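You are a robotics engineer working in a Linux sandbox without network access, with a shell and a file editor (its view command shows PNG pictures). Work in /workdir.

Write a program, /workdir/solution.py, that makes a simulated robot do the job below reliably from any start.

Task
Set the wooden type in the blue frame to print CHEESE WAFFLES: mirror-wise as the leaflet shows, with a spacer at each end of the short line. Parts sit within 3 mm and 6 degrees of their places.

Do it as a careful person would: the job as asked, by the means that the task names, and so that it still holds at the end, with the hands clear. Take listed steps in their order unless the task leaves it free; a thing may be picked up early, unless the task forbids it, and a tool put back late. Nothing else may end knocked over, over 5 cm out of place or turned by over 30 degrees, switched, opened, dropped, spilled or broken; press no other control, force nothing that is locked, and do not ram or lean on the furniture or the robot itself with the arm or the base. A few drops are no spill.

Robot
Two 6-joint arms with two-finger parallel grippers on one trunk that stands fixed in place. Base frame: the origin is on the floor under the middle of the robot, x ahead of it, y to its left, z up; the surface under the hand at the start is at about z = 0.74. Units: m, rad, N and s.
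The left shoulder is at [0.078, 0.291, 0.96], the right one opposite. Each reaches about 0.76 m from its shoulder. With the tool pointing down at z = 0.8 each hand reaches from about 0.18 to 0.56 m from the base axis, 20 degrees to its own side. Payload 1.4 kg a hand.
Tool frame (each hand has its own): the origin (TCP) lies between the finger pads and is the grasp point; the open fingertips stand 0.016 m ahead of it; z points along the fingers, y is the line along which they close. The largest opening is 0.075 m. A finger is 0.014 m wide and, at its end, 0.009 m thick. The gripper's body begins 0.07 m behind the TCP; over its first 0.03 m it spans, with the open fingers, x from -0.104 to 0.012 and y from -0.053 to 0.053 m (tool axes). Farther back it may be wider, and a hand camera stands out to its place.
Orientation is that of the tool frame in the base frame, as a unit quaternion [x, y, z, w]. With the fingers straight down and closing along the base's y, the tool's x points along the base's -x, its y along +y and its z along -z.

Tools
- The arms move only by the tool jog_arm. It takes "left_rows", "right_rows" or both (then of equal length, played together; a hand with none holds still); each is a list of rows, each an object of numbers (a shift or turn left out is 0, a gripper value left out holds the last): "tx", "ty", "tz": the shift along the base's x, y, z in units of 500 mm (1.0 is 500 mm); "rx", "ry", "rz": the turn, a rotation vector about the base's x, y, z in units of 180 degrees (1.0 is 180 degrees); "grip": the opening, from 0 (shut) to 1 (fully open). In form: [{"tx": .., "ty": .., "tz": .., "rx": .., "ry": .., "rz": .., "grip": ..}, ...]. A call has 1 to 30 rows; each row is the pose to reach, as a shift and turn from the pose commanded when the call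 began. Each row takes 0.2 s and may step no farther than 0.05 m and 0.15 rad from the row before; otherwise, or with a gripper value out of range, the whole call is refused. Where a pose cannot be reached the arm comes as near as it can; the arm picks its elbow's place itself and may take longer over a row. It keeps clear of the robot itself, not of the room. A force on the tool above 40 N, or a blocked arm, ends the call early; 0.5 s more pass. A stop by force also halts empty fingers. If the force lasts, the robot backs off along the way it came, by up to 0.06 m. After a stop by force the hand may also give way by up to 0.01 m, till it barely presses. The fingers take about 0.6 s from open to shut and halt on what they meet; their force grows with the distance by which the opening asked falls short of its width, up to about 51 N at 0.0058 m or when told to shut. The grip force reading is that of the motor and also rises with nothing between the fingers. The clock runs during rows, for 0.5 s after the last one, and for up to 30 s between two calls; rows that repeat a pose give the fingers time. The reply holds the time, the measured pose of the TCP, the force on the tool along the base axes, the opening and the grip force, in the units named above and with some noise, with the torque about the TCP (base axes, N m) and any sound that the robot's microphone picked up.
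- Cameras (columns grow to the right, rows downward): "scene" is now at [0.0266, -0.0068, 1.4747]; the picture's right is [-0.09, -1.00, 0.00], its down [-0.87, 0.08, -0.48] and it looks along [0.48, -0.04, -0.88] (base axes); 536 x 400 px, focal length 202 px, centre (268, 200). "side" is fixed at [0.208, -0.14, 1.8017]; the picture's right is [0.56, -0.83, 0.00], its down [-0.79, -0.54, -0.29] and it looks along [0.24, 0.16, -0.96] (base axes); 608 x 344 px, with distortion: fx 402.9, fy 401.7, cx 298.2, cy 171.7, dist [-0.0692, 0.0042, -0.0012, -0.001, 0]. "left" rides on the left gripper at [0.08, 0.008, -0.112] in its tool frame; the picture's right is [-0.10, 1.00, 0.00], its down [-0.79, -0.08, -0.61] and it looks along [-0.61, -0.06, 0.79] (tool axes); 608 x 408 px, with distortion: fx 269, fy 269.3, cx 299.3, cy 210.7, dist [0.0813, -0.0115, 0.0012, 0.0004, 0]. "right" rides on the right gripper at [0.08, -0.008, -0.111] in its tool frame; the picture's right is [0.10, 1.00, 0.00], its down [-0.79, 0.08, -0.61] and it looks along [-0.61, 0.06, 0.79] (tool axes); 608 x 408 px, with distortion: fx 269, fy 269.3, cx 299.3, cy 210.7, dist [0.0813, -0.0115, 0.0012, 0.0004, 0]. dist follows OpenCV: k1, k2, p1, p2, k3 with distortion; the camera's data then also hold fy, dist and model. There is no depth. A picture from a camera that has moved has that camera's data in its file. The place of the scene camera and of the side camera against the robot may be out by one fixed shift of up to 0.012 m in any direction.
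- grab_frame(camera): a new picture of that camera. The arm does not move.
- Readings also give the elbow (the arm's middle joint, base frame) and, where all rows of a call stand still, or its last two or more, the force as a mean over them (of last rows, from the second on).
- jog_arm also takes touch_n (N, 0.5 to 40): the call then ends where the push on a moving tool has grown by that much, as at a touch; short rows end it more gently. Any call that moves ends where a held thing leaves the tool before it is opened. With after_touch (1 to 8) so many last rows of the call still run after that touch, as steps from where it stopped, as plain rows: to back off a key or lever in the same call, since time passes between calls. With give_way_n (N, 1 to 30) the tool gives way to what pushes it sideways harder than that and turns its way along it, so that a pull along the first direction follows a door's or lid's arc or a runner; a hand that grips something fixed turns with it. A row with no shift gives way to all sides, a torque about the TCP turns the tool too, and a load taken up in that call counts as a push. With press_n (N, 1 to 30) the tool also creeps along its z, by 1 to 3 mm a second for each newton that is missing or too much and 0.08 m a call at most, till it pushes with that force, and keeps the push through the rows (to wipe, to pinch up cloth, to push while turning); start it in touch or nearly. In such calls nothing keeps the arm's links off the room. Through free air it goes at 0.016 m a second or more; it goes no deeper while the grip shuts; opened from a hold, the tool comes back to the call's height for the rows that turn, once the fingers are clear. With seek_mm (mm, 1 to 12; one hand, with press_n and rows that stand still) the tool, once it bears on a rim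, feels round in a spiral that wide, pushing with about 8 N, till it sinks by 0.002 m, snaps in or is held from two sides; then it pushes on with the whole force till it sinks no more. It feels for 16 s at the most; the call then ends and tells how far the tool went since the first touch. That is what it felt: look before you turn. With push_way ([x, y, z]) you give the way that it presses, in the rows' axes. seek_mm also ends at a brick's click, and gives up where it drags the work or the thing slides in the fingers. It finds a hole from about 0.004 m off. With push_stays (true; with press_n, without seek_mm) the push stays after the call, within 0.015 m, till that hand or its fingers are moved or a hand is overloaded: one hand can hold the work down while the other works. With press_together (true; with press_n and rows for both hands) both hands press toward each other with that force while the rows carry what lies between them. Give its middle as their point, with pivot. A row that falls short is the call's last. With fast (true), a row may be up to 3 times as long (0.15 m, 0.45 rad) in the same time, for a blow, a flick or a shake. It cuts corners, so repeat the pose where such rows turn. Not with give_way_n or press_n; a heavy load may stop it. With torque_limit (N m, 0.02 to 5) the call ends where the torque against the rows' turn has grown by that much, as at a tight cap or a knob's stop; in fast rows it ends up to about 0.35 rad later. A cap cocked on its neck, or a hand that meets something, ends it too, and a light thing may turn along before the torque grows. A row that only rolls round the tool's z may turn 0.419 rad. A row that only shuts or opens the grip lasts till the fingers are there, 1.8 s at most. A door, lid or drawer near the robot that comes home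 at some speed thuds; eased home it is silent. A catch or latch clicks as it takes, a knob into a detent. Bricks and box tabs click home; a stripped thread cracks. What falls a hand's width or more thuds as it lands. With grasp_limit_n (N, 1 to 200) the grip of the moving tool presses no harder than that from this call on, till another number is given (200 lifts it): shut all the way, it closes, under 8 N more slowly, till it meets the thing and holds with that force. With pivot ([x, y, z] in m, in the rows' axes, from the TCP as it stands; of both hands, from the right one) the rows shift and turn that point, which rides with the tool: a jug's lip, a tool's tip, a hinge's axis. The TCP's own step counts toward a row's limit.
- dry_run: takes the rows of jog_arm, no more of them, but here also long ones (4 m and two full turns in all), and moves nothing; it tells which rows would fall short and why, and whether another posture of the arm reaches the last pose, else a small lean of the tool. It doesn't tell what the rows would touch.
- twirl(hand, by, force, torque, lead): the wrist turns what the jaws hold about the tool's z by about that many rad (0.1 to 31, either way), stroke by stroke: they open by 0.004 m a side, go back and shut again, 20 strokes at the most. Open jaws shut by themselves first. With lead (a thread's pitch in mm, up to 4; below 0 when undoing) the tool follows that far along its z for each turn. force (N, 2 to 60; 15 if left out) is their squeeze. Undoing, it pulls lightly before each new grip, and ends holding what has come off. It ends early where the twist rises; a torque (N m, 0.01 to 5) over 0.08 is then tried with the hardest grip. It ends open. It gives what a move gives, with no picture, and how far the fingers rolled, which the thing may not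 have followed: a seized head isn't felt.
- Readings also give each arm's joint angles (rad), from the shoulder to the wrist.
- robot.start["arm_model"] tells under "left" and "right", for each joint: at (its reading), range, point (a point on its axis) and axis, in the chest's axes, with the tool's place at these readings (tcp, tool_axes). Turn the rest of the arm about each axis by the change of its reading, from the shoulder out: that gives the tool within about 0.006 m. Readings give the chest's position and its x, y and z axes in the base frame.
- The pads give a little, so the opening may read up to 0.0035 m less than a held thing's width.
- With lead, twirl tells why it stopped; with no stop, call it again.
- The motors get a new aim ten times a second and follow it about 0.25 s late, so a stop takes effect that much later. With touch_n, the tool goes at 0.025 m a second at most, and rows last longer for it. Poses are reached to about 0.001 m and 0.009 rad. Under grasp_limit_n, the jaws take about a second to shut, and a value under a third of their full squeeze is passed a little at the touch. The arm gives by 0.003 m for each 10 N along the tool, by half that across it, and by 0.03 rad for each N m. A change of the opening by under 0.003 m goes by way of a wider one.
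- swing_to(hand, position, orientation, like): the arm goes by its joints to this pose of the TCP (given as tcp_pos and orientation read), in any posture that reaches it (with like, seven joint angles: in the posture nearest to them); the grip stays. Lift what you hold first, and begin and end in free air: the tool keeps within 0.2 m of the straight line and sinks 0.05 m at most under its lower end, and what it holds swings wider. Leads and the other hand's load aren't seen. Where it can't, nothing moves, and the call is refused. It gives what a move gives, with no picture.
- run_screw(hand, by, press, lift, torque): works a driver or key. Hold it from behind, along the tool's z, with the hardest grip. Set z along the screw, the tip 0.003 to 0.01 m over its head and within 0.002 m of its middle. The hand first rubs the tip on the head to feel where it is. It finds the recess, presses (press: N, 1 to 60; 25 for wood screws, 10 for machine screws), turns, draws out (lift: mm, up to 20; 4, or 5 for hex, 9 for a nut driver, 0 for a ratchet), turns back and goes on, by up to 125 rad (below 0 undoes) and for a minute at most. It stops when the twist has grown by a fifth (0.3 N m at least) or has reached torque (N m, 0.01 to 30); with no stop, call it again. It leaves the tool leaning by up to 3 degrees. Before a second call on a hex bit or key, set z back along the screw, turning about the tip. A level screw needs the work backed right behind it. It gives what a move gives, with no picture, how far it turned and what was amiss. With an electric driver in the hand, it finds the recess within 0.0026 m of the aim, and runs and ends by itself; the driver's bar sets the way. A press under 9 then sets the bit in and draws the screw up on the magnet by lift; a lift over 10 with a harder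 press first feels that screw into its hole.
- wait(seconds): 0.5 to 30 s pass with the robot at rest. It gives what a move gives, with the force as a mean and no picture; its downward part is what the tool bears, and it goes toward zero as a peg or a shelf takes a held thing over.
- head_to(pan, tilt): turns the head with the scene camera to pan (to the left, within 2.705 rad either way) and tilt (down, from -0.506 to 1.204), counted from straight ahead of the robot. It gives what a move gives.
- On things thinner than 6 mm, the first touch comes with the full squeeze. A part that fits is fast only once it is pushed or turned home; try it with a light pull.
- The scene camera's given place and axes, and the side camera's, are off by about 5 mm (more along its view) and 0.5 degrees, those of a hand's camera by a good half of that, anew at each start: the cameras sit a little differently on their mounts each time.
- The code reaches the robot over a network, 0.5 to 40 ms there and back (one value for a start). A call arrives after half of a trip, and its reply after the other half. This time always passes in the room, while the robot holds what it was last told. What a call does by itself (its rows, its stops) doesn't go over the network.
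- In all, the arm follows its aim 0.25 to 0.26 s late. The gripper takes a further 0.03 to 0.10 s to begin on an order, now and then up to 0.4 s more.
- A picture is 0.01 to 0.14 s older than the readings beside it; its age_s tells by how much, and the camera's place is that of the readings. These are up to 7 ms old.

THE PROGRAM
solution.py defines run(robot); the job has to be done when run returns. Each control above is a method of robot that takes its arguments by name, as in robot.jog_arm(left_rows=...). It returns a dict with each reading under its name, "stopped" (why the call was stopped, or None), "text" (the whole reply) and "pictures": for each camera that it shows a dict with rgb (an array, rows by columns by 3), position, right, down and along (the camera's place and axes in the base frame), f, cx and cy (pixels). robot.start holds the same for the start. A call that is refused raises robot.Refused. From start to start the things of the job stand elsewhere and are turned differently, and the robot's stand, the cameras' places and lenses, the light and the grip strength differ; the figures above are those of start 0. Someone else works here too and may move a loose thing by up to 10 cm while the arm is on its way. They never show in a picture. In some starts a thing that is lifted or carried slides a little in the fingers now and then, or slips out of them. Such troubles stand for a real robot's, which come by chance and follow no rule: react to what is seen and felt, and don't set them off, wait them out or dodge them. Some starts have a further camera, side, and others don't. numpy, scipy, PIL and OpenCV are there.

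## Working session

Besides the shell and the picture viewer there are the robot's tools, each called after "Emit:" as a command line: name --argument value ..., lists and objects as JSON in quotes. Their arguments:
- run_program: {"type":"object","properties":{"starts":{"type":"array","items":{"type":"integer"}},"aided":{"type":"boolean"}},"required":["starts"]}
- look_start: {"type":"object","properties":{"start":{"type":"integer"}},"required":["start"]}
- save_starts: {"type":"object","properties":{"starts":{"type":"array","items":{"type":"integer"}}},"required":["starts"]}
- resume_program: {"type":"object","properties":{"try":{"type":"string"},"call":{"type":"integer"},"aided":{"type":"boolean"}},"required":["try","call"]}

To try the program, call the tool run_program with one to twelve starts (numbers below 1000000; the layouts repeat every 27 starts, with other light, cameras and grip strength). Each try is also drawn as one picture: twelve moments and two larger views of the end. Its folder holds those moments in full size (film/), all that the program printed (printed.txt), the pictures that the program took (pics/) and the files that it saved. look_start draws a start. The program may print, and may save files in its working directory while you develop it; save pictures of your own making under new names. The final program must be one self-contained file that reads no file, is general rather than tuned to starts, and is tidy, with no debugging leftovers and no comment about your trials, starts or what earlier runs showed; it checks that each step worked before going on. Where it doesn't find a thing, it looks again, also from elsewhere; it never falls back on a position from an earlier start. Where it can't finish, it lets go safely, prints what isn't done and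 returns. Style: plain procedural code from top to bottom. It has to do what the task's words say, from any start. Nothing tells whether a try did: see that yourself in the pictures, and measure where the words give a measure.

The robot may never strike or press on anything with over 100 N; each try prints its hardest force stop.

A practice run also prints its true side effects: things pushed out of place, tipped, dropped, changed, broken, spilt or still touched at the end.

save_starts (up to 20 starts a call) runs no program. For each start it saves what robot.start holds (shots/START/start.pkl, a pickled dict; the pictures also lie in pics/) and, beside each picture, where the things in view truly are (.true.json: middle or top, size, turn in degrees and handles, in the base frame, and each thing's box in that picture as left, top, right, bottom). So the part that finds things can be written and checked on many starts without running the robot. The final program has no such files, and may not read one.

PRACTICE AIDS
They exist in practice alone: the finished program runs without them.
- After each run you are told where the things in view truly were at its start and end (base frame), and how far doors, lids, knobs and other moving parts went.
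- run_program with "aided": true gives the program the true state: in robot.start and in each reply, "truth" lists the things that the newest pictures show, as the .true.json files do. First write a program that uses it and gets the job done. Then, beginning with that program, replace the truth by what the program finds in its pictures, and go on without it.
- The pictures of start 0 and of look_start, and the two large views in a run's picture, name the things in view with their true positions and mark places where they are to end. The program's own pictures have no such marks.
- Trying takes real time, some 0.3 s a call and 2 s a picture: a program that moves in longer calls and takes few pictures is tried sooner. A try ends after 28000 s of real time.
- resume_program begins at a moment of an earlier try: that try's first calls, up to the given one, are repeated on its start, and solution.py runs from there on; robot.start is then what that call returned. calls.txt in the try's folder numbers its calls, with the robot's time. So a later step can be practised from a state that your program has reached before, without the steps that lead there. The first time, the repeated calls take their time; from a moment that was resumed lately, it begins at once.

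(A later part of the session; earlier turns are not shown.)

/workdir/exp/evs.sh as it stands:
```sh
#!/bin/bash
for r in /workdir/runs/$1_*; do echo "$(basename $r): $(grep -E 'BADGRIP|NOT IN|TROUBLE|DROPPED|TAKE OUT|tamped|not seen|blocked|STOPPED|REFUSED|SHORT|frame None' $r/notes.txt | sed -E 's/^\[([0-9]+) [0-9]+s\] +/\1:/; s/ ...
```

Emit:
run_program --starts '[286,313,340,285,287,272,261,263,264,266,268,282]'

```text
start 286: the program ran to its end; ended at 896 s after 495 calls; force stops 0; side effects: none; picture: runs/023_start286/film.png
truly, at the start (base frame, m): type frame middle [0.322, -0.088, 0.751], turned 30.0 degrees; letter c block middle [0.288, -0.224, 0.752], turned 93.0 degrees; letter h block middle [0.367, -0.285, 0.757], turned -7.0 degrees; letter e block middle [0.311, 0.139, 0.757], turned -130.0 degrees; letter e block middle [0.223, -0.405, 0.752], turned -44.0 degrees; letter s block middle [0.492, -0.214, 0.752], turned 172.0 degrees; letter e block middle [0.331, 0.303, 0.752], turned -45.0 degrees; letter w block middle [0.533, 0.204, 0.752], turned -115.0 degrees; letter a block middle [0.464, -0.042, 0.752], turned 95.0 degrees; letter f block middle [0.413, -0.475, 0.752], turned 154.0 degrees; letter f block middle [0.509, 0.067, 0.752], turned 176.0 degrees; letter l block middle [0.298, -0.496, 0.752], turned -98.0 degrees; letter e block middle [0.486, -0.138, 0.752], turned 14.0 degrees; letter s block middle [0.321, -0.384, 0.757], turned 112.0 degrees; metal spacer middle [0.224, -0.309, 0.75], turned -73.0 degrees; metal spacer middle [0.508, 0.138, 0.75], turned 125.0 degrees
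truly, at the end (base frame, m): type frame middle [0.322, -0.088, 0.751], turned 30.0 degrees; letter c block middle [0.287, -0.14, 0.764], turned -150.0 degrees; letter h block middle [0.306, -0.129, 0.764], turned 31.0 degrees; letter e block middle [0.344, -0.106, 0.764], turned -149.0 degrees; letter e block middle [0.346, -0.043, 0.764], turned -150.0 degrees; letter s block middle [0.364, -0.032, 0.764], turned -150.0 degrees; letter e block middle [0.325, -0.117, 0.764], turned -149.0 degrees; letter w block middle [0.251, -0.099, 0.764], turned -150.0 degrees; letter a block middle [0.27, -0.088, 0.764], turned -150.0 degrees; letter f block middle [0.288, -0.076, 0.764], turned -150.0 degrees; letter f block middle [0.308, -0.065, 0.764], turned -150.0 degrees; letter l block middle [0.326, -0.054, 0.764], turned -150.0 degrees; letter e block middle [0.382, -0.084, 0.764], turned -149.0 degrees; letter s block middle [0.363, -0.095, 0.764], turned -149.0 degrees; metal spacer middle [0.397, -0.076, 0.762], turned 31.0 degrees; metal spacer middle [0.273, -0.148, 0.762], turned -150.0 degrees
Both lines are set.

start 313: the program ran to its end; ended at 935 s after 523 calls; force stops 0; side effects: none; picture: runs/023_start313/film.png
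truly, at the start (base frame, m): type frame middle [0.322, -0.088, 0.751], turned 30.0 degrees; letter c block middle [0.288, -0.224, 0.752], turned 93.0 degrees; letter h block middle [0.367, -0.285, 0.757], turned -7.0 degrees; letter e block middle [0.311, 0.139, 0.757], turned -130.0 degrees; letter e block middle [0.223, -0.405, 0.752], turned -44.0 degrees; letter s block middle [0.492, -0.214, 0.752], turned 172.0 degrees; letter e block middle [0.331, 0.303, 0.752], turned -45.0 degrees; letter w block middle [0.533, 0.204, 0.752], turned -115.0 degrees; letter a block middle [0.464, -0.042, 0.752], turned 95.0 degrees; letter f block middle [0.413, -0.475, 0.752], turned 154.0 degrees; letter f block middle [0.509, 0.067, 0.752], turned 176.0 degrees; letter l block middle [0.298, -0.496, 0.752], turned -98.0 degrees; letter e block middle [0.486, -0.138, 0.752], turned 14.0 degrees; letter s block middle [0.321, -0.384, 0.757], turned 112.0 degrees; metal spacer middle [0.224, -0.309, 0.75], turned -73.0 degrees; metal spacer middle [0.508, 0.138, 0.75], turned 125.0 degrees
truly, at the end (base frame, m): type frame middle [0.322, -0.088, 0.751], turned 30.0 degrees; letter c block middle [0.287, -0.14, 0.764], turned -150.0 degrees; letter h block middle [0.306, -0.129, 0.764], turned 31.0 degrees; letter e block middle [0.344, -0.106, 0.764], turned -149.0 degrees; letter e block middle [0.345, -0.043, 0.764], turned -150.0 degrees; letter s block middle [0.364, -0.032, 0.764], turned -150.0 degrees; letter e block middle [0.325, -0.118, 0.764], turned -149.0 degrees; letter w block middle [0.25, -0.098, 0.764], turned -150.0 degrees; letter a block middle [0.269, -0.087, 0.764], turned -150.0 degrees; letter f block middle [0.288, -0.076, 0.764], turned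 -150.0 degrees; letter f block middle [0.307, -0.065, 0.764], turned -150.0 degrees; letter l block middle [0.326, -0.054, 0.764], turned -150.0 degrees; letter e block middle [0.382, -0.084, 0.764], turned -149.0 degrees; letter s block middle [0.363, -0.095, 0.764], turned -149.0 degrees; metal spacer middle [0.396, -0.076, 0.762], turned 31.0 degrees; metal spacer middle [0.273, -0.148, 0.762], turned -150.0 degrees
Both lines are set.

start 340: the program ran to its end; ended at 926 s after 526 calls; force stops 0; side effects: none; picture: runs/023_start340/film.png
truly, at the start (base frame, m): type frame middle [0.322, -0.088, 0.751], turned 30.0 degrees; letter c block middle [0.288, -0.224, 0.752], turned 93.0 degrees; letter h block middle [0.367, -0.284, 0.757], turned -7.0 degrees; letter e block middle [0.311, 0.139, 0.757], turned -130.0 degrees; letter e block middle [0.223, -0.405, 0.752], turned -44.0 degrees; letter s block middle [0.492, -0.214, 0.752], turned 172.0 degrees; letter e block middle [0.331, 0.303, 0.752], turned -45.0 degrees; letter w block middle [0.533, 0.204, 0.752], turned -115.0 degrees; letter a block middle [0.464, -0.042, 0.752], turned 95.0 degrees; letter f block middle [0.413, -0.474, 0.752], turned 154.0 degrees; letter f block middle [0.509, 0.067, 0.752], turned 176.0 degrees; letter l block middle [0.298, -0.496, 0.752], turned -98.0 degrees; letter e block middle [0.487, -0.137, 0.752], turned 14.0 degrees; letter s block middle [0.321, -0.384, 0.757], turned 112.0 degrees; metal spacer middle [0.224, -0.309, 0.75], turned -73.0 degrees; metal spacer middle [0.508, 0.138, 0.75], turned 125.0 degrees
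truly, at the end (base frame, m): type frame middle [0.322, -0.088, 0.751], turned 30.0 degrees; letter c block middle [0.287, -0.14, 0.764], turned -150.0 degrees; letter h block middle [0.306, -0.128, 0.764], turned 30.0 degrees; letter e block middle [0.344, -0.106, 0.764], turned -149.0 degrees; letter e block middle [0.346, -0.043, 0.764], turned -150.0 degrees; letter s block middle [0.364, -0.031, 0.764], turned -150.0 degrees; letter e block middle [0.325, -0.117, 0.764], turned -149.0 degrees; letter w block middle [0.251, -0.099, 0.764], turned -150.0 degrees; letter a block middle [0.269, -0.087, 0.764], turned -150.0 degrees; letter f block middle [0.307, -0.065, 0.764], turned -150.0 degrees; letter f block middle [0.288, -0.076, 0.764], turned -150.0 degrees; letter l block middle [0.326, -0.054, 0.764], turned -150.0 degrees; letter e block middle [0.382, -0.084, 0.764], turned -149.0 degrees; letter s block middle [0.363, -0.095, 0.764], turned -149.0 degrees; metal spacer middle [0.396, -0.075, 0.762], turned 31.0 degrees; metal spacer middle [0.273, -0.148, 0.762], turned -150.0 degrees
Both lines are set.

start 285: the program ran to its end; ended at 1069 s after 577 calls; force stops 0; side effects: none; picture: runs/023_start285/film.png
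truly, at the start (base frame, m): type frame middle [0.51, -0.112, 0.751], turned -93.0 degrees; letter c block middle [0.48, -0.244, 0.752], turned 20.0 degrees; letter h block middle [0.586, -0.255, 0.752], turned -39.0 degrees; letter e block middle [0.451, 0.137, 0.757], turned -177.0 degrees; letter e block middle [0.461, -0.317, 0.757], turned 32.0 degrees; letter s block middle [0.662, -0.081, 0.752], turned -45.0 degrees; letter e block middle [0.669, -0.16, 0.752], turned 169.0 degrees; letter w block middle [0.491, 0.083, 0.757], turned -66.0 degrees; letter a block middle [0.436, 0.053, 0.757], turned 4.0 degrees; letter f block middle [0.609, -0.158, 0.752], turned -93.0 degrees; letter f block middle [0.376, -0.044, 0.752], turned -154.0 degrees; letter l block middle [0.45, -0.39, 0.757], turned 114.0 degrees; letter e block middle [0.45, 0.227, 0.752], turned 61.0 degrees; letter s block middle [0.708, -0.484, 0.752], turned 176.0 degrees; metal spacer middle [0.403, -0.243, 0.75], turned -107.0 degrees; metal spacer middle [0.55, 0.24, 0.75], turned -83.0 degrees
truly, at the end (base frame, m): type frame middle [0.51, -0.112, 0.751], turned -93.0 degrees; letter c block middle [0.535, -0.169, 0.764], turned -93.0 degrees; letter h block middle [0.536, -0.147, 0.764], turned 87.0 degrees; letter e block middle [0.538, -0.103, 0.764], turned -93.0 degrees; letter e block middle [0.537, -0.125, 0.764], turned -93.0 degrees; letter s block middle [0.539, -0.081, 0.764], turned -93.0 degrees; letter e block middle [0.486, -0.068, 0.764], turned -93.0 degrees; letter w block middle [0.48, -0.178, 0.764], turned -93.0 degrees; letter a block middle [0.481, -0.156, 0.764], turned -93.0 degrees; letter f block middle [0.484, -0.112, 0.764], turned -93.0 degrees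; letter f block middle [0.483, -0.134, 0.764], turned -93.0 degrees; letter l block middle [0.485, -0.09, 0.764], turned -93.0 degrees; letter e block middle [0.54, -0.06, 0.764], turned -93.0 degrees; letter s block middle [0.487, -0.046, 0.764], turned -93.0 degrees; metal spacer middle [0.534, -0.186, 0.762], turned -93.0 degrees; metal spacer middle [0.541, -0.043, 0.762], turned -93.0 degrees
Both lines are set.

start 287: the program ran to its end; ended at 904 s after 490 calls; force stops 0; side effects: none; picture: runs/023_start287/film.png
truly, at the start (base frame, m): type frame middle [0.362, -0.188, 0.751], turned 82.0 degrees; letter c block middle [0.377, -0.379, 0.757], turned 82.0 degrees; letter h block middle [0.513, -0.236, 0.752], turned -117.0 degrees; letter e block middle [0.242, -0.175, 0.752], turned 140.0 degrees; letter e block middle [0.262, -0.533, 0.752], turned 131.0 degrees; letter s block middle [0.504, -0.116, 0.752], turned 167.0 degrees; letter e block middle [0.627, 0.14, 0.752], turned 3.0 degrees; letter w block middle [0.302, 0.034, 0.757], turned -120.0 degrees; letter a block middle [0.535, 0.153, 0.752], turned -140.0 degrees; letter f block middle [0.305, -0.36, 0.757], turned 84.0 degrees; letter f block middle [0.383, 0.095, 0.757], turned -129.0 degrees; letter l block middle [0.495, -0.477, 0.752], turned 114.0 degrees; letter e block middle [0.491, -0.015, 0.752], turned 130.0 degrees; letter s block middle [0.53, -0.355, 0.752], turned 68.0 degrees; metal spacer middle [0.262, -0.245, 0.75], turned -27.0 degrees; metal spacer middle [0.317, 0.256, 0.75], turned 41.0 degrees
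truly, at the end (base frame, m): type frame middle [0.362, -0.188, 0.751], turned 82.0 degrees; letter c block middle [0.381, -0.247, 0.764], turned -98.0 degrees; letter h block middle [0.384, -0.226, 0.764], turned -97.0 degrees; letter e block middle [0.396, -0.138, 0.764], turned -97.0 degrees; letter e block middle [0.387, -0.204, 0.764], turned -97.0 degrees; letter s block middle [0.344, -0.12, 0.764], turned -98.0 degrees; letter e block middle [0.341, -0.142, 0.764], turned -98.0 degrees; letter w block middle [0.326, -0.251, 0.764], turned -98.0 degrees; letter a block middle [0.329, -0.229, 0.764], turned -98.0 degrees; letter f block middle [0.332, -0.207, 0.764], turned -98.0 degrees; letter f block middle [0.335, -0.186, 0.764], turned -98.0 degrees; letter l block middle [0.338, -0.164, 0.764], turned -98.0 degrees; letter e block middle [0.39, -0.182, 0.764], turned -97.0 degrees; letter s block middle [0.393, -0.16, 0.764], turned -97.0 degrees; metal spacer middle [0.398, -0.122, 0.762], turned 82.0 degrees; metal spacer middle [0.379, -0.264, 0.762], turned -98.0 degrees
Both lines are set.

start 272: the program ran to its end; ended at 1110 s after 604 calls; force stops 0; side effects: none; picture: runs/023_start272/film.png
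truly, at the start (base frame, m): type frame middle [0.329, -0.045, 0.751], turned -92.0 degrees; letter c block middle [0.317, -0.439, 0.752], turned -30.0 degrees; letter h block middle [0.441, -0.046, 0.752], turned -69.0 degrees; letter e block middle [0.279, 0.361, 0.752], turned -118.0 degrees; letter e block middle [0.427, -0.313, 0.757], turned 128.0 degrees; letter s block middle [0.226, -0.19, 0.752], turned -37.0 degrees; letter e block middle [0.491, 0.228, 0.752], turned 173.0 degrees; letter w block middle [0.319, 0.169, 0.757], turned -35.0 degrees; letter a block middle [0.484, 0.056, 0.752], turned -154.0 degrees; letter f block middle [0.254, -0.459, 0.752], turned -21.0 degrees; letter f block middle [0.221, -0.039, 0.752], turned 123.0 degrees; letter l block middle [0.434, -0.135, 0.752], turned -127.0 degrees; letter e block middle [0.49, 0.142, 0.752], turned 29.0 degrees; letter s block middle [0.219, -0.257, 0.752], turned -43.0 degrees; metal spacer middle [0.244, -0.137, 0.75], turned 15.0 degrees; metal spacer middle [0.339, 0.332, 0.75], turned -89.0 degrees
truly, at the end (base frame, m): type frame middle [0.329, -0.045, 0.751], turned -92.0 degrees; letter c block middle [0.355, -0.102, 0.764], turned -92.0 degrees; letter h block middle [0.355, -0.08, 0.764], turned 88.0 degrees; letter e block middle [0.304, -0.001, 0.764], turned -92.0 degrees; letter e block middle [0.356, -0.058, 0.764], turned -92.0 degrees; letter s block middle [0.305, 0.021, 0.764], turned -92.0 degrees; letter e block middle [0.358, 0.008, 0.764], turned -92.0 degrees; letter w block middle [0.3, -0.111, 0.764], turned -92.0 degrees; letter a block middle [0.301, -0.089, 0.764], turned -92.0 degrees; letter f block middle [0.302, -0.067, 0.764], turned -92.0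 degrees; letter f block middle [0.303, -0.045, 0.764], turned -92.0 degrees; letter l block middle [0.303, -0.023, 0.764], turned -92.0 degrees; letter e block middle [0.357, -0.036, 0.764], turned -92.0 degrees; letter s block middle [0.357, -0.014, 0.764], turned -92.0 degrees; metal spacer middle [0.358, 0.025, 0.762], turned 88.0 degrees; metal spacer middle [0.354, -0.118, 0.762], turned 88.0 degrees
Both lines are set.

start 261: the program ran to its end; ended at 1063 s after 601 calls; force stops 0; side effects: none; picture: runs/023_start261/film.png
truly, at the start (base frame, m): type frame middle [0.338, 0.05, 0.751], turned -90.0 degrees; letter c block middle [0.437, 0.014, 0.752], turned 161.0 degrees; letter h block middle [0.273, -0.349, 0.752], turned -28.0 degrees; letter e block middle [0.504, 0.137, 0.752], turned 60.0 degrees; letter e block middle [0.442, 0.122, 0.752], turned 162.0 degrees; letter s block middle [0.496, -0.083, 0.752], turned -154.0 degrees; letter e block middle [0.343, 0.23, 0.757], turned -23.0 degrees; letter w block middle [0.533, 0.215, 0.752], turned -76.0 degrees; letter a block middle [0.245, 0.099, 0.752], turned -94.0 degrees; letter f block middle [0.238, -0.003, 0.752], turned 178.0 degrees; letter f block middle [0.38, 0.28, 0.757], turned 136.0 degrees; letter l block middle [0.492, -0.146, 0.752], turned -104.0 degrees; letter e block middle [0.308, 0.174, 0.752], turned 70.0 degrees; letter s block middle [0.355, -0.357, 0.752], turned 16.0 degrees; metal spacer middle [0.215, -0.124, 0.75], turned 64.0 degrees; metal spacer middle [0.367, 0.421, 0.75], turned -175.0 degrees
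truly, at the end (base frame, m): type frame middle [0.338, 0.05, 0.751], turned -90.0 degrees; letter c block middle [0.365, -0.006, 0.764], turned -90.0 degrees; letter h block middle [0.365, 0.016, 0.764], turned 90.0 degrees; letter e block middle [0.365, 0.06, 0.764], turned -90.0 degrees; letter e block middle [0.311, 0.093, 0.764], turned -90.0 degrees; letter s block middle [0.311, 0.115, 0.764], turned -90.0 degrees; letter e block middle [0.365, 0.038, 0.764], turned -90.0 degrees; letter w block middle [0.311, -0.017, 0.764], turned -90.0 degrees; letter a block middle [0.311, 0.005, 0.764], turned -90.0 degrees; letter f block middle [0.311, 0.049, 0.764], turned -90.0 degrees; letter f block middle [0.311, 0.027, 0.764], turned -90.0 degrees; letter l block middle [0.311, 0.071, 0.764], turned -90.0 degrees; letter e block middle [0.365, 0.104, 0.764], turned -90.0 degrees; letter s block middle [0.365, 0.082, 0.764], turned 90.0 degrees; metal spacer middle [0.365, 0.12, 0.762], turned 90.0 degrees; metal spacer middle [0.365, -0.023, 0.762], turned 90.0 degrees
Both lines are set.

start 263: the program ran to its end; ended at 863 s after 471 calls; force stops 0; side effects: none; picture: runs/023_start263/film.png
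truly, at the start (base frame, m): type frame middle [0.402, -0.005, 0.751], turned 95.0 degrees; letter c block middle [0.537, -0.135, 0.752], turned -172.0 degrees; letter h block middle [0.475, -0.418, 0.752], turned -26.0 degrees; letter e block middle [0.529, -0.038, 0.752], turned -104.0 degrees; letter e block middle [0.265, -0.185, 0.752], turned -70.0 degrees; letter s block middle [0.55, -0.345, 0.752], turned 35.0 degrees; letter e block middle [0.311, 0.188, 0.757], turned 9.0 degrees; letter w block middle [0.326, 0.365, 0.752], turned -124.0 degrees; letter a block middle [0.295, 0.041, 0.752], turned 78.0 degrees; letter f block middle [0.574, -0.235, 0.752], turned -131.0 degrees; letter f block middle [0.467, 0.377, 0.752], turned 81.0 degrees; letter l block middle [0.37, -0.407, 0.752], turned 58.0 degrees; letter e block middle [0.63, 0.211, 0.752], turned -146.0 degrees; letter s block middle [0.267, -0.286, 0.752], turned -126.0 degrees; metal spacer middle [0.311, -0.09, 0.75], turned 4.0 degrees; metal spacer middle [0.544, 0.362, 0.75], turned -26.0 degrees
truly, at the end (base frame, m): type frame middle [0.402, -0.005, 0.751], turned 95.0 degrees; letter c block middle [0.433, -0.058, 0.764], turned -85.0 degrees; letter h block middle [0.431, -0.036, 0.764], turned 95.0 degrees; letter e block middle [0.429, -0.014, 0.764], turned -85.0 degrees; letter e block middle [0.424, 0.051, 0.764], turned -85.0 degrees; letter s block middle [0.426, 0.029, 0.764], turned 95.0 degrees; letter e block middle [0.428, 0.007, 0.764], turned -85.0 degrees; letter w block middle [0.381, -0.074, 0.764], turned -85.0 degrees; letter a block middle [0.379, -0.052, 0.764], turned -85.0 degrees; letter f block middle [0.375, -0.008, 0.764], turned -85.0 degrees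; letter f block middle [0.377, -0.03, 0.764], turned -85.0 degrees; letter l block middle [0.373, 0.014, 0.764], turned -85.0 degrees; letter e block middle [0.371, 0.036, 0.764], turned -85.0 degrees; letter s block middle [0.369, 0.058, 0.764], turned -85.0 degrees; metal spacer middle [0.435, -0.075, 0.762], turned 95.0 degrees; metal spacer middle [0.422, 0.068, 0.762], turned -85.0 degrees
Both lines are set.

start 264: the program ran to its end; ended at 2807 s after 1395 calls; force stops 0; side effects: none; picture: runs/023_start264/film.png
truly, at the start (base frame, m): type frame middle [0.399, -0.106, 0.751], turned -91.0 degrees; letter c block middle [0.494, 0.005, 0.752], turned 0.0 degrees; letter h block middle [0.574, -0.327, 0.752], turned 157.0 degrees; letter e block middle [0.524, -0.147, 0.752], turned -10.0 degrees; letter e block middle [0.276, -0.088, 0.752], turned -147.0 degrees; letter s block middle [0.523, -0.34, 0.752], turned 177.0 degrees; letter e block middle [0.302, 0.015, 0.752], turned -120.0 degrees; letter w block middle [0.297, 0.295, 0.752], turned -119.0 degrees; letter a block middle [0.33, 0.1, 0.757], turned -1.0 degrees; letter f block middle [0.31, -0.491, 0.752], turned 21.0 degrees; letter f block middle [0.286, 0.242, 0.752], turned -52.0 degrees; letter l block middle [0.442, -0.481, 0.752], turned 73.0 degrees; letter e block middle [0.561, 0.066, 0.752], turned 81.0 degrees; letter s block middle [0.54, -0.217, 0.752], turned 149.0 degrees; metal spacer middle [0.29, -0.132, 0.75], turned -64.0 degrees; metal spacer middle [0.487, 0.284, 0.75], turned -135.0 degrees
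truly, at the end (base frame, m): type frame middle [0.399, -0.106, 0.751], turned -91.0 degrees; letter c block middle [0.425, -0.163, 0.764], turned -91.0 degrees; letter h block middle [0.425, -0.141, 0.764], turned -91.0 degrees; letter e block middle [0.426, -0.097, 0.764], turned -91.0 degrees; letter e block middle [0.427, -0.052, 0.764], turned -91.0 degrees; letter s block middle [0.372, -0.041, 0.764], turned -91.0 degrees; letter e block middle [0.425, -0.119, 0.764], turned -91.0 degrees; letter w block middle [0.37, -0.173, 0.764], turned -91.0 degrees; letter a block middle [0.371, -0.151, 0.764], turned -91.0 degrees; letter f block middle [0.372, -0.107, 0.764], turned -91.0 degrees; letter f block middle [0.372, -0.129, 0.764], turned -91.0 degrees; letter l block middle [0.372, -0.085, 0.764], turned -91.0 degrees; letter e block middle [0.372, -0.063, 0.764], turned -91.0 degrees; letter s block middle [0.426, -0.075, 0.764], turned -91.0 degrees; metal spacer middle [0.425, -0.179, 0.762], turned 89.0 degrees; metal spacer middle [0.481, 0.272, 0.745], turned 45.0 degrees
Not set, or not seen to sit right: spacer (place 8 of CHEESE)

start 266: the program ran to its end; ended at 946 s after 528 calls; force stops 0; side effects: none; picture: runs/023_start266/film.png
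truly, at the start (base frame, m): type frame middle [0.388, -0.15, 0.751], turned -90.0 degrees; letter c block middle [0.283, -0.234, 0.752], turned 14.0 degrees; letter h block middle [0.276, -0.49, 0.752], turned 135.0 degrees; letter e block middle [0.382, 0.044, 0.757], turned 120.0 degrees; letter e block middle [0.441, -0.027, 0.752], turned -82.0 degrees; letter s block middle [0.508, -0.187, 0.752], turned 32.0 degrees; letter e block middle [0.286, -0.088, 0.752], turned -27.0 degrees; letter w block middle [0.505, -0.052, 0.752], turned 45.0 degrees; letter a block middle [0.351, 0.262, 0.752], turned 130.0 degrees; letter f block middle [0.345, -0.335, 0.757], turned 39.0 degrees; letter f block middle [0.574, 0.047, 0.752], turned 17.0 degrees; letter l block middle [0.322, -0.5, 0.752], turned 6.0 degrees; letter e block middle [0.295, 0.218, 0.752], turned -174.0 degrees; letter s block middle [0.493, -0.268, 0.752], turned -78.0 degrees; metal spacer middle [0.358, -0.387, 0.755], turned -161.0 degrees; metal spacer middle [0.525, 0.207, 0.75], turned -173.0 degrees
truly, at the end (base frame, m): type frame middle [0.388, -0.15, 0.751], turned -90.0 degrees; letter c block middle [0.415, -0.206, 0.764], turned -90.0 degrees; letter h block middle [0.415, -0.184, 0.764], turned 90.0 degrees; letter e block middle [0.415, -0.096, 0.764], turned -91.0 degrees; letter e block middle [0.415, -0.162, 0.764], turned -90.0 degrees; letter s block middle [0.361, -0.085, 0.764], turned 90.0 degrees; letter e block middle [0.415, -0.14, 0.764], turned -90.0 degrees; letter w block middle [0.361, -0.217, 0.764], turned -90.0 degrees; letter a block middle [0.361, -0.195, 0.764], turned -90.0 degrees; letter f block middle [0.361, -0.173, 0.764], turned -90.0 degrees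; letter f block middle [0.361, -0.151, 0.764], turned -90.0 degrees; letter l block middle [0.361, -0.129, 0.764], turned -90.0 degrees; letter e block middle [0.361, -0.107, 0.764], turned -90.0 degrees; letter s block middle [0.415, -0.118, 0.764], turned 90.0 degrees; metal spacer middle [0.415, -0.223, 0.762], turned 90.0 degrees; metal spacer middle [0.415, -0.08, 0.762], turned 90.0 degrees
Both lines are set.

start 268: the program ran to its end; ended at 1068 s after 593 calls; force stops 0; side effects: none; picture: runs/023_start268/film.png
truly, at the start (base frame, m): type frame middle [0.338, -0.15, 0.751], turned -90.0 degrees; letter c block middle [0.59, -0.366, 0.752], turned -114.0 degrees; letter h block middle [0.219, -0.227, 0.752], turned 169.0 degrees; letter e block middle [0.519, 0.15, 0.752], turned -179.0 degrees; letter e block middle [0.36, -0.383, 0.757], turned -145.0 degrees; letter s block middle [0.274, -0.273, 0.752], turned -75.0 degrees; letter e block middle [0.524, 0.094, 0.752], turned 113.0 degrees; letter w block middle [0.305, 0.259, 0.752], turned 46.0 degrees; letter a block middle [0.454, -0.091, 0.752], turned -31.0 degrees; letter f block middle [0.577, -0.418, 0.752], turned 166.0 degrees; letter f block middle [0.444, -0.234, 0.752], turned -135.0 degrees; letter l block middle [0.22, -0.082, 0.752], turned -155.0 degrees; letter e block middle [0.238, -0.033, 0.752], turned -74.0 degrees; letter s block middle [0.496, -0.261, 0.752], turned -79.0 degrees; metal spacer middle [0.228, -0.273, 0.75], turned -39.0 degrees; metal spacer middle [0.52, 0.044, 0.75], turned 142.0 degrees
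truly, at the end (base frame, m): type frame middle [0.338, -0.15, 0.751], turned -90.0 degrees; letter c block middle [0.365, -0.206, 0.764], turned -90.0 degrees; letter h block middle [0.365, -0.184, 0.764], turned -90.0 degrees; letter e block middle [0.365, -0.14, 0.764], turned -90.0 degrees; letter e block middle [0.365, -0.162, 0.764], turned -90.0 degrees; letter s block middle [0.311, -0.085, 0.764], turned 90.0 degrees; letter e block middle [0.365, -0.096, 0.764], turned -90.0 degrees; letter w block middle [0.311, -0.217, 0.764], turned -90.0 degrees; letter a block middle [0.311, -0.195, 0.764], turned -90.0 degrees; letter f block middle [0.311, -0.151, 0.764], turned -90.0 degrees; letter f block middle [0.311, -0.173, 0.764], turned -90.0 degrees; letter l block middle [0.311, -0.129, 0.764], turned -90.0 degrees; letter e block middle [0.311, -0.107, 0.764], turned -90.0 degrees; letter s block middle [0.365, -0.118, 0.764], turned 90.0 degrees; metal spacer middle [0.365, -0.08, 0.762], turned -90.0 degrees; metal spacer middle [0.365, -0.223, 0.762], turned 90.0 degrees
Both lines are set.

start 282: the program ran to its end; ended at 1110 s after 598 calls; force stops 0; side effects: none; picture: runs/023_start282/film.png
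truly, at the start (base frame, m): type frame middle [0.505, 0.029, 0.751], turned -102.0 degrees; letter c block middle [0.666, -0.355, 0.752], turned -58.0 degrees; letter h block middle [0.503, -0.2, 0.757], turned -158.0 degrees; letter e block middle [0.369, 0.236, 0.752], turned -26.0 degrees; letter e block middle [0.618, -0.005, 0.752], turned 164.0 degrees; letter s block middle [0.533, -0.279, 0.757], turned 164.0 degrees; letter e block middle [0.438, 0.234, 0.757], turned -69.0 degrees; letter w block middle [0.383, -0.001, 0.752], turned 99.0 degrees; letter a block middle [0.647, 0.063, 0.752], turned -143.0 degrees; letter f block middle [0.634, -0.213, 0.752], turned -149.0 degrees; letter f block middle [0.382, 0.097, 0.752], turned 5.0 degrees; letter l block middle [0.5, -0.404, 0.752], turned -74.0 degrees; letter e block middle [0.618, -0.069, 0.752], turned 127.0 degrees; letter s block middle [0.526, -0.113, 0.752], turned 89.0 degrees; metal spacer middle [0.445, -0.213, 0.755], turned -127.0 degrees; metal spacer middle [0.562, 0.223, 0.755], turned 22.0 degrees
truly, at the end (base frame, m): type frame middle [0.505, 0.029, 0.751], turned -102.0 degrees; letter c block middle [0.52, -0.031, 0.764], turned -101.0 degrees; letter h block middle [0.525, -0.01, 0.764], turned -101.0 degrees; letter e block middle [0.534, 0.033, 0.764], turned -101.0 degrees; letter e block middle [0.543, 0.077, 0.764], turned -101.0 degrees; letter s block middle [0.538, 0.055, 0.764], turned -101.0 degrees; letter e block middle [0.529, 0.012, 0.764], turned -101.0 degrees; letter w block middle [0.465, -0.031, 0.764], turned -102.0 degrees; letter a block middle [0.469, -0.01, 0.764], turned -102.0 degrees; letter f block middle [0.479, 0.033, 0.764], turned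 -102.0 degrees; letter f block middle [0.474, 0.012, 0.764], turned -102.0 degrees; letter l block middle [0.483, 0.055, 0.764], turned -102.0 degrees; letter e block middle [0.487, 0.077, 0.764], turned -102.0 degrees; letter s block middle [0.491, 0.098, 0.764], turned 79.0 degrees; metal spacer middle [0.516, -0.047, 0.762], turned -102.0 degrees; metal spacer middle [0.546, 0.093, 0.762], turned -101.0 degrees
Both lines are set.
```

```bash
cd /workdir; exp/evs.sh 023; grep -nE "PLAN _|not seen|BADGRIP|DROPPED|TROUBLE|gripped|blocked|pinpoint|put|map" runs/023_start264/notes.txt | sed -n '1,400p' | awk 'NR>0' | cut -c1-200 | sed -n '25,75p'
```

```text
023_start261: 232:NOT IN;259:blocked ;272:BADGRIP;280:SHORT row 11 ;291:SHORT row 10 ;296:SHORT row 1 ;301:SHORT row 1 ;306:SHORT row 1 ;310:TROUBLE;314:STOPPED jog_arm stopped in row 9 (left hand): the arm was blocked (arm near the robot's body); the commanded pose is now the measured one;330:blocked ;
023_start263: 
023_start264: 278:STOPPED jog_arm stopped in row 5 (left hand): the held thing left the tool; the commanded pose is now the measured one;282:DROPPED;288:TROUBLE;328:TROUBLE;370:TROUBLE;422:not seen A ;639:TROUBLE;679:TROUBLE;719:TROUBLE;761:TROUBLE;801:TROUBLE;844:not seen _ ;887:TROUBLE;929:not seen _ ;980:not seen _ ;988:not seen _ ;1031:TROUBLE;1076:not seen _ ;1121:TROUBLE;1164:not seen _ ;1209:TROUBLE;1252:not seen _ ;1297:TR
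023_start266: 95:not seen C ;
023_start268: 270:not seen E ;327:blocked ;479:STOPPED jog_arm stopped in row 15 (left hand): the arm was blocked (arm near the robot's body); the commanded pose is now the measured one;
023_start272: 293:NOT IN;301:NOT IN;310:NOT IN;316:TROUBLE;449:SHORT row 11 ;556:SHORT row 5 ;560:blocked ;560:BADGRIP;
023_start282: 170:not seen E ;
023_start285: 318:NOT IN;
023_start286: 180:not seen E ;
023_start287: 383:frame None;
023_start313: 157:NOT IN;
023_start340: 365:BADGRIP;416:not seen F ;
136:[270 458s]   pinpoint 0.77 [-2.  2. -2. 40.]
137:[272 460s]   pinpoint 0.83 [-1. -2. -2. 40.]
140:[277 469s]   gripped 26.6 [-3.2 -0.1 -4.8 -0.6 11.  -0.3]
142:[282 474s] DROPPED
143:[288 482s] map O0.92
144:[288 482s] TROUBLE
153:[328 591s] map F0.94 S0.92 E0.96 P0.94 L0.92 F0.96 A0.93 U0.91 W0.95 O0.93
154:[328 591s] TROUBLE
163:[370 708s] map F0.91 L0.95 S0.93 P0.94 A0.95 W0.91 E0.94 U0.93 F0.90 O0.95
164:[370 708s] TROUBLE
174:[376 724s]   pinpoint 0.88 [-4.  2. -2. -2.]
182:[387 738s]   gripped 26.6 [ 2.7  0.2  0.8 -0.1 -5.7  0.5]
183:[391 746s]   put [-0.5 -2.8  2.1 -4.6 -0.7 -7.4] [0.3853 0.0964 0.745 ]
185:[397 757s]   pinpoint 0.88 [ 1.  3.  3. -4.]
190:[405 767s]   gripped 27.0 [ -4.9  -4.1  -6.2 -10.7   4.6   3.2]
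202:[422 798s] not seen A [0.3153 0.0951 0.745 ]
204:[425 805s]   pinpoint 0.84 [19. -3.  2. 43.]
206:[427 810s]   pinpoint 0.92 [ 9. -2. -4. 26.]
210:[433 819s]   gripped 26.7 [ 0.9 -0.6  0.4 -0.7  0.8 -0.1]
222:[450 851s]   pinpoint 0.92 [ 1. -4. -4. 11.]
225:[455 858s]   gripped 26.6 [ 0.7  0.4  0.3  0.9 -0.7  0.6]
237:[473 895s]   pinpoint 0.92 [-4. -1. -6. 33.]
244:[483 908s]   gripped 26.8 [  4.3  -5.8   2.9 -13.1  -9.3  -0.9]
256:[500 942s]   pinpoint 0.94 [-4. -8. -7. 11.]
260:[507 951s]   gripped 26.9 [-1.8  1.9 -2.   5.9 10.6 -0. ]
272:[525 988s]   pinpoint 0.91 [ 0. -2. -6. 36.]
278:[533 998s]   gripped 20.9 [-0.3  0.5 -0.6  2.1  0.9  0.3]
279:[537 1007s]   put [ 1.8 -0.6  3.1 -5.  -2.9  7.9] [0.3687 0.0824 0.745 ]
281:[543 1019s]   pinpoint 0.86 [ 0.  7. -1.  6.]
288:[552 1030s]   gripped 26.8 [-1.6 -2.  -2.2 -6.3  2.8  0.5]
300:[569 1062s]   pinpoint 0.93 [ 0.  1. -6. 19.]
303:[575 1075s]   gripped 27.0 [-0.8  0.2 -1.3  0.   4.9  0.3]
304:[579 1082s]   put [ 3.7 -0.2  3.5 -0.9 -9.6  3.6] [ 0.429  -0.3677  0.745 ]
306:[584 1088s]   pinpoint 0.95 [ 6. -2. -6.  7.]
309:[589 1095s]   gripped 26.6 [-1.   0.3 -0.7 -0.3  3.9 -1. ]
320:[639 1202s] map P0.95 U0.92 O0.96
321:[639 1202s] TROUBLE
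337:[679 1294s] map P0.94 O0.95 U0.92
338:[679 1294s] TROUBLE
369:[719 1384s] map L0.83 P0.93 U0.92 O0.96
370:[719 1384s] TROUBLE
386:[761 1483s] map C0.88 A0.89 W0.89 F0.87 L0.83 C0.82 P0.91 U0.91 O0.94
387:[761 1483s] TROUBLE
403:[801 1572s] map P0.94 O0.94 U0.91
404:[801 1572s] TROUBLE
420:[841 1661s] map _0.64 P0.94 U0.93 O0.96
421:[841 1661s] PLAN _ right False 1.67 [-32.   0.] 0.385 [ 0.5772 -0.3139]
422:[844 1672s]   pinpoint 0.54 [  13.    0.   -2. -120.]
423:[844 1672s] not seen _ [ 0.5772 -0.3139  0.74  ]
424:[850 1682s] map P0.92
425:[887 1763s] map L0.82 P0.93 U0.90 O0.96
```

```bash
cd /workdir; sed -n '132,146p' runs/023_start264/notes.txt | cut -c1-220; cd exp; cat z14.py; cat z21.py; cat v3.py; python3 z14.py 023_start264 268:283
```

```text
[262 445s]    edge 1.1 -1.5 -12.8
[263 446s]    edge -2.0 -1.7 -14.5
[267 451s]   in place E 0.93 -1.6 -0.2
[267 451s] PLAN _ left True 0.4121 [-8.  0.] 0.4121 [0.4783 0.2777]
[270 458s]   pinpoint 0.77 [-2.  2. -2. 40.]
[272 460s]   pinpoint 0.83 [-1. -2. -2. 40.]
[273 463s]    settle [-0.1 -2.2 -0.9 -0.7  1.3 -6.7]
[274 464s]    settle [-0.1 -0.2 -2.  -0.7  5.5 -0.3]
[277 469s]   gripped 26.6 [-3.2 -0.1 -4.8 -0.6 11.  -0.3]
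[278 470s] STOPPED jog_arm stopped in row 5 (left hand): the held thing left the tool; the commanded pose is now the measured one
[282 474s] DROPPED
[288 482s] map O0.92
[288 482s] TROUBLE
[291 489s]   in place _ 0.9 -0.8 0.6
[291 489s]   in place C 0.94 0.2 0.2
from dv import *
D=load(sys.argv[1])
for a in sys.argv[2:]:
    c0,c1=map(int,a.split(':'))
    for c in range(c0,c1+1):
        n,k,r=D['log'][c-1]
        if n=='grab_frame':
            print(c,n,[(t['name'],np.round(t['centre'],4),t['yaw'],t['tilt']) for t in r.get('truth',[]) if 'spacer' in t['name']]); continue
        s='left' if 'left_rows' in k or k.get('hand')=='left' else 'right'
        print(c,n,s,len(k.get(s+'_rows',[])),k.get(s+'_rows',[{}])[-1].get('grip'),r['stopped'],r[s+'_finger_gap'],r[s+'_grasp_force'],r[s+'_tcp_pos'],r[s+'_force'])
from dv import *
D=load(sys.argv[1]); T=[]
for c in map(int,sys.argv[2:]):
    im=rawpic(D,c)['rgb'].copy(); cv2.putText(im,str(c),(4,14),0,.5,(255,255,0)); T.append(im)
sheet(T,2)
from dv import *
run=sys.argv[1]; D=load(run); T=[]
for c in map(int,sys.argv[2:]):
    k=[k for k in fits(D) if k['call']<=c][-1]
    pic=getpic(D,k); half=110; z=2; u=project(pic,apply(k['guess'],[0,0,0])); org=np.round(u).astype(int)-half
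    im=cv2.resize(u8(cv2.getRectSubPix(pic['rgb'],(2*half,2*half),tuple(org+half-.5))),None,fx=z,fy=z,interpolation=cv2.INTER_CUBIC)
    outline(im,pic,k['kind'],k['guess'],(0,255,0),z,org)
    if k['fit']: outline(im,pic,k['kind'],k['fit']['pose'],(255,0,255),z,org)
    cv2.putText(im,f"{k['call']} {k['stage']}",(4,14),0,.5,(255,255,0)); T.append(im)
sheet(T,3)
268 jog_arm right 15 None None 0.041 0.0 [0.1518, -0.2943, 1.0689] [1.1, -0.6, 4.5]
269 jog_arm left 14 0.68 None 0.0509 0.0 [0.4794, 0.2726, 0.8308] [-8.0, -0.9, -0.1]
270 grab_frame []
271 jog_arm left 5 None None 0.0509 0.0 [0.4609, 0.298, 0.8375] [9.1, -0.8, -0.6]
272 grab_frame []
273 jog_arm left 7 0.68 None 0.0509 0.0 [0.4813, 0.2809, 0.7886] [-8.0, 1.5, 1.4]
274 jog_arm left 5 None None 0.0509 0.2 [0.4801, 0.2803, 0.7743] [0.2, 1.2, 3.2]
275 jog_arm left 2 None None 0.0509 0.1 [0.481, 0.279, 0.7737] [-4.3, 0.8, -0.8]
276 jog_arm left 1 0.0 None 0.0266 36.3 [0.4833, 0.2795, 0.777] [-4.0, 0.7, 0.3]
277 jog_arm left 2 None None 0.0266 36.4 [0.4834, 0.2795, 0.7771] [-3.0, 1.2, -0.3]
278 jog_arm left 6 None stopped in row 5 (left hand): the held thing left the tool; the commanded pose is now the measured one 0.0041 0.0 [0.4929, 0.28, 0.8192] [0.1, 0.1, 3.0]
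279 jog_arm left 5 None None 0.0 16.1 [0.484, 0.2802, 0.8134] [-3.6, 0.5, -1.7]
280 swing_to right 0 None None 0.041 0.1 [0.1528, -0.2906, 1.0677] [-1.3, -0.7, -5.6]
281 swing_to left 0 None None 0.0 16.4 [0.4838, 0.2799, 0.8131] [-5.1, 0.1, -0.9]
282 jog_arm left 1 None None 0.0 16.3 [0.4839, 0.2798, 0.8132] [-5.1, 0.6, -0.7]
283 jog_arm left 8 1.0 None 0.0749 0.0 [0.4031, 0.2651, 0.9613] [5.4, 0.6, 2.2]
```

```bash
cd /workdir/exp; cat > z30.py <<'EOF'
import re,glob,sys,numpy as np
np.set_printoptions(precision=1,suppress=True,linewidth=200)
R=[]
for d in sorted(sum([glob.glob(f'../runs/{r}_*') for r in sys.argv[1:]],[])):
    cur=None
    for l in open(d+'/notes.txt'):
        m=re.match(r'\[(\d+) (\d+)s\] +(.*)',l)
        if not m: continue
        c,t=int(m[1]),m[3]; v=lambda s:np.array(re.findall(r'\[([^\]]*)\]',s)[0].split(),float)
        if t.startswith('PLAN'): w=t.split(); cur=dict(run=d[8:],kind=w[1],arm=w[2],direct=w[3]=='True',pitch=v(t)[0],ev=[])
        elif cur is None: continue
        elif t.startswith('settle') and 'after' not in cur: cur['before']=v(t)
        elif t.startswith('gripped'): cur.update(after=v(t),gap=float(t.split()[1]),call=c); R.append(cur)
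        elif t.startswith('held') and '[' in t and 'held' not in cur: cur['held']=v(t)
        elif re.match('BADGRIP|NOT IN|DROPPED',t): cur['ev'].append(t.strip())
R=[r for r in R if 'before' in r]
if __name__=='__main__':
  for nm,S in (('spacer',[r for r in R if r['kind']=='_']),('block',[r for r in R if r['kind']!='_'])):
    b=np.array([r['before'][2] for r in S]); a=np.array([r['after'][2] for r in S])
    P=(0,1,5,25,50,75,95,99,100)
    print(nm,len(S),'before',np.percentile(b,P),'after',np.percentile(a,P),'drift',np.percentile(a-b,P))
    H=[r for r in S if 'held' in r]; h=np.array([r['held'][2] for r in H]); dz=np.array([r['after'][2]-r['before'][2] for r in H])
    print('  held z',np.percentile(h,P),'slope vs drift',np.polyfit(dz,h,1).round(2))
    for r in sorted(S,key=lambda r:r['after'][2])[:14]: print('  ',r['run'],r['call'],r['kind'],r['arm'],r['direct'],r['pitch'],r['before'][:3],r['after'][:3],r.get('held',np.zeros(0))[:3],r['ev'])
EOF
python3 z30.py 019 020 023
```

```text
spacer 110 before [-20.   -6.9  -4.8  -1.1   0.    0.6   1.4   1.9   3.1] after [-38.9 -36.9  -6.7  -1.2  -0.1   0.6   1.5   2.1   2.1] drift [-38.8 -35.3  -2.4  -0.3   0.    0.    0.8   2.    6.3]
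  held z [-6.2 -6.  -5.2 -2.1 -0.8  0.9  2.9  4.1  4.7] slope vs drift [ 0.4 -0.6]
   020_start245 305 _ left True -24.0 [-0.2 -1.3 -0.1] [  2.6  -6.4 -38.9] [] ['BADGRIP']
   020_start245 290 _ left True -24.0 [-0.6  0.2 -1.1] [  4.3  -8.8 -38.6] [] ['BADGRIP']
   020_start259 301 _ right False 0.0 [ 2.  -0.4 -6.1] [ -0.7   1.3 -19.2] [] ['BADGRIP']
   020_start260 107 _ right True 17.0 [-3.4 -6.3 -4.8] [ -5.2  -4.  -15.5] [] ['BADGRIP']
   019_start218 298 _ left True -24.0 [ -0.6   1.6 -20. ] [  0.7  -0.9 -13.7] [] ['BADGRIP']
   019_start232 280 _ right False 0.0 [ 3.2 -0.3 -6.9] [ 3.2 -0.3 -6.9] [] ['BADGRIP']
   019_start232 303 _ right False 0.0 [-0.1  0.3 -6.5] [-0.1  0.3 -6.5] [] ['BADGRIP']
   019_start232 323 _ right False 17.0 [ 0.3  0.1 -5.6] [ 0.3  0.1 -5.6] [] ['BADGRIP']
   023_start261 343 _ left False 0.0 [ 0.6 -0.6 -4.7] [-1.3  3.3 -4.8] [] []
   023_start264 277 _ left True -8.0 [-0.1 -0.2 -2. ] [-3.2 -0.1 -4.8] [] ['DROPPED']
   019_start216 83 _ right True 9.0 [-0.4  0.2 -3.9] [-3.9 -2.3 -4.5] [-0.8  0.3 -5.9] []
   023_start261 272 _ left False -32.0 [-1.5  3.2 -2.4] [-1.9  4.9 -4.2] [] ['BADGRIP']
   023_start285 85 _ right True 0.0 [-1.2  0.3 -1.1] [-2.3  0.1 -2.6] [-1.8  0.1 -1.8] []
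   020_start250 85 _ right True 9.0 [ 2.5  0.9 -2.5] [ 0.4  0.5 -2.5] [ 2.6 -0.  -6.2] []
block 694 before [-14.6  -5.4  -1.8  -0.9   0.    0.7   1.6   2.    4.6] after [-83.8  -8.   -2.3  -1.   -0.1   0.7   1.8   3.5   6.4] drift [-69.2  -5.4  -1.6  -0.3   0.    0.    1.3   3.8  12.4]
  held z [-7.8 -7.1 -4.9 -2.6 -1.3 -0.3  1.2  2.1  4.5] slope vs drift [-0.1 -1.5]
   019_start218 529 F left False -39.0 [ -2.5  -5.1 -14.6] [ -5.2  -6.4 -83.8] [] ['BADGRIP']
   020_start258 760 E right False -39.0 [ 1.9 -3.7 -1.8] [-10.8  -6.9 -18.1] [] ['BADGRIP']
   019_start218 375 W left True -8.0 [  3.9  -0.7 -11.4] [  3.    0.7 -12.6] [] ['BADGRIP']
   019_start218 416 W left True -24.0 [  5.4  -3.1 -10.9] [  3.8  -0.7 -12.5] [] ['BADGRIP']
   019_start218 363 W left True -8.0 [  4.3  -0.9 -10.3] [  4.1  -0.1 -12.2] [] ['BADGRIP']
   019_start218 404 W left True -8.0 [  2.3  -0.5 -11.4] [  2.9  -0.8 -11.5] [] ['BADGRIP']
   020_start258 780 E right False -32.0 [-2.3 -2.6 -3.3] [-6.8 -3.2 -8.6] [] []
   019_start226 283 E right True -16.0 [ 0.8  0.9 -0.2] [-3.2 -5.5 -8. ] [-0.7 -0.5 -4.9] ['NOT IN']
   019_start218 538 F right False 17.0 [2.2 1.5 2.6] [ 0.4 -3.5 -7.3] [] ['BADGRIP']
   023_start264 405 W right True -16.0 [-0.9  0.8  1.7] [-4.9 -4.1 -6.2] [-1.5 -0.1 -3.4] []
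   019_start218 556 F left False 17.0 [ 0.6 -1.2 -5.7] [ 0.4 -0.9 -5.8] [] []
   020_start245 458 F right False 17.0 [-0.6 -0.2 -5.4] [-1.7 -1.8 -5.8] [] []
   020_start258 731 L right True 0.0 [0.7 0.4 0.2] [-6.2  3.1 -5.7] [-1.   0.7 -1.2] []
   023_start264 107 C right False -23.0 [-1.6 -0.1 -1.9] [-4.3 -2.2 -5.4] [] []
```

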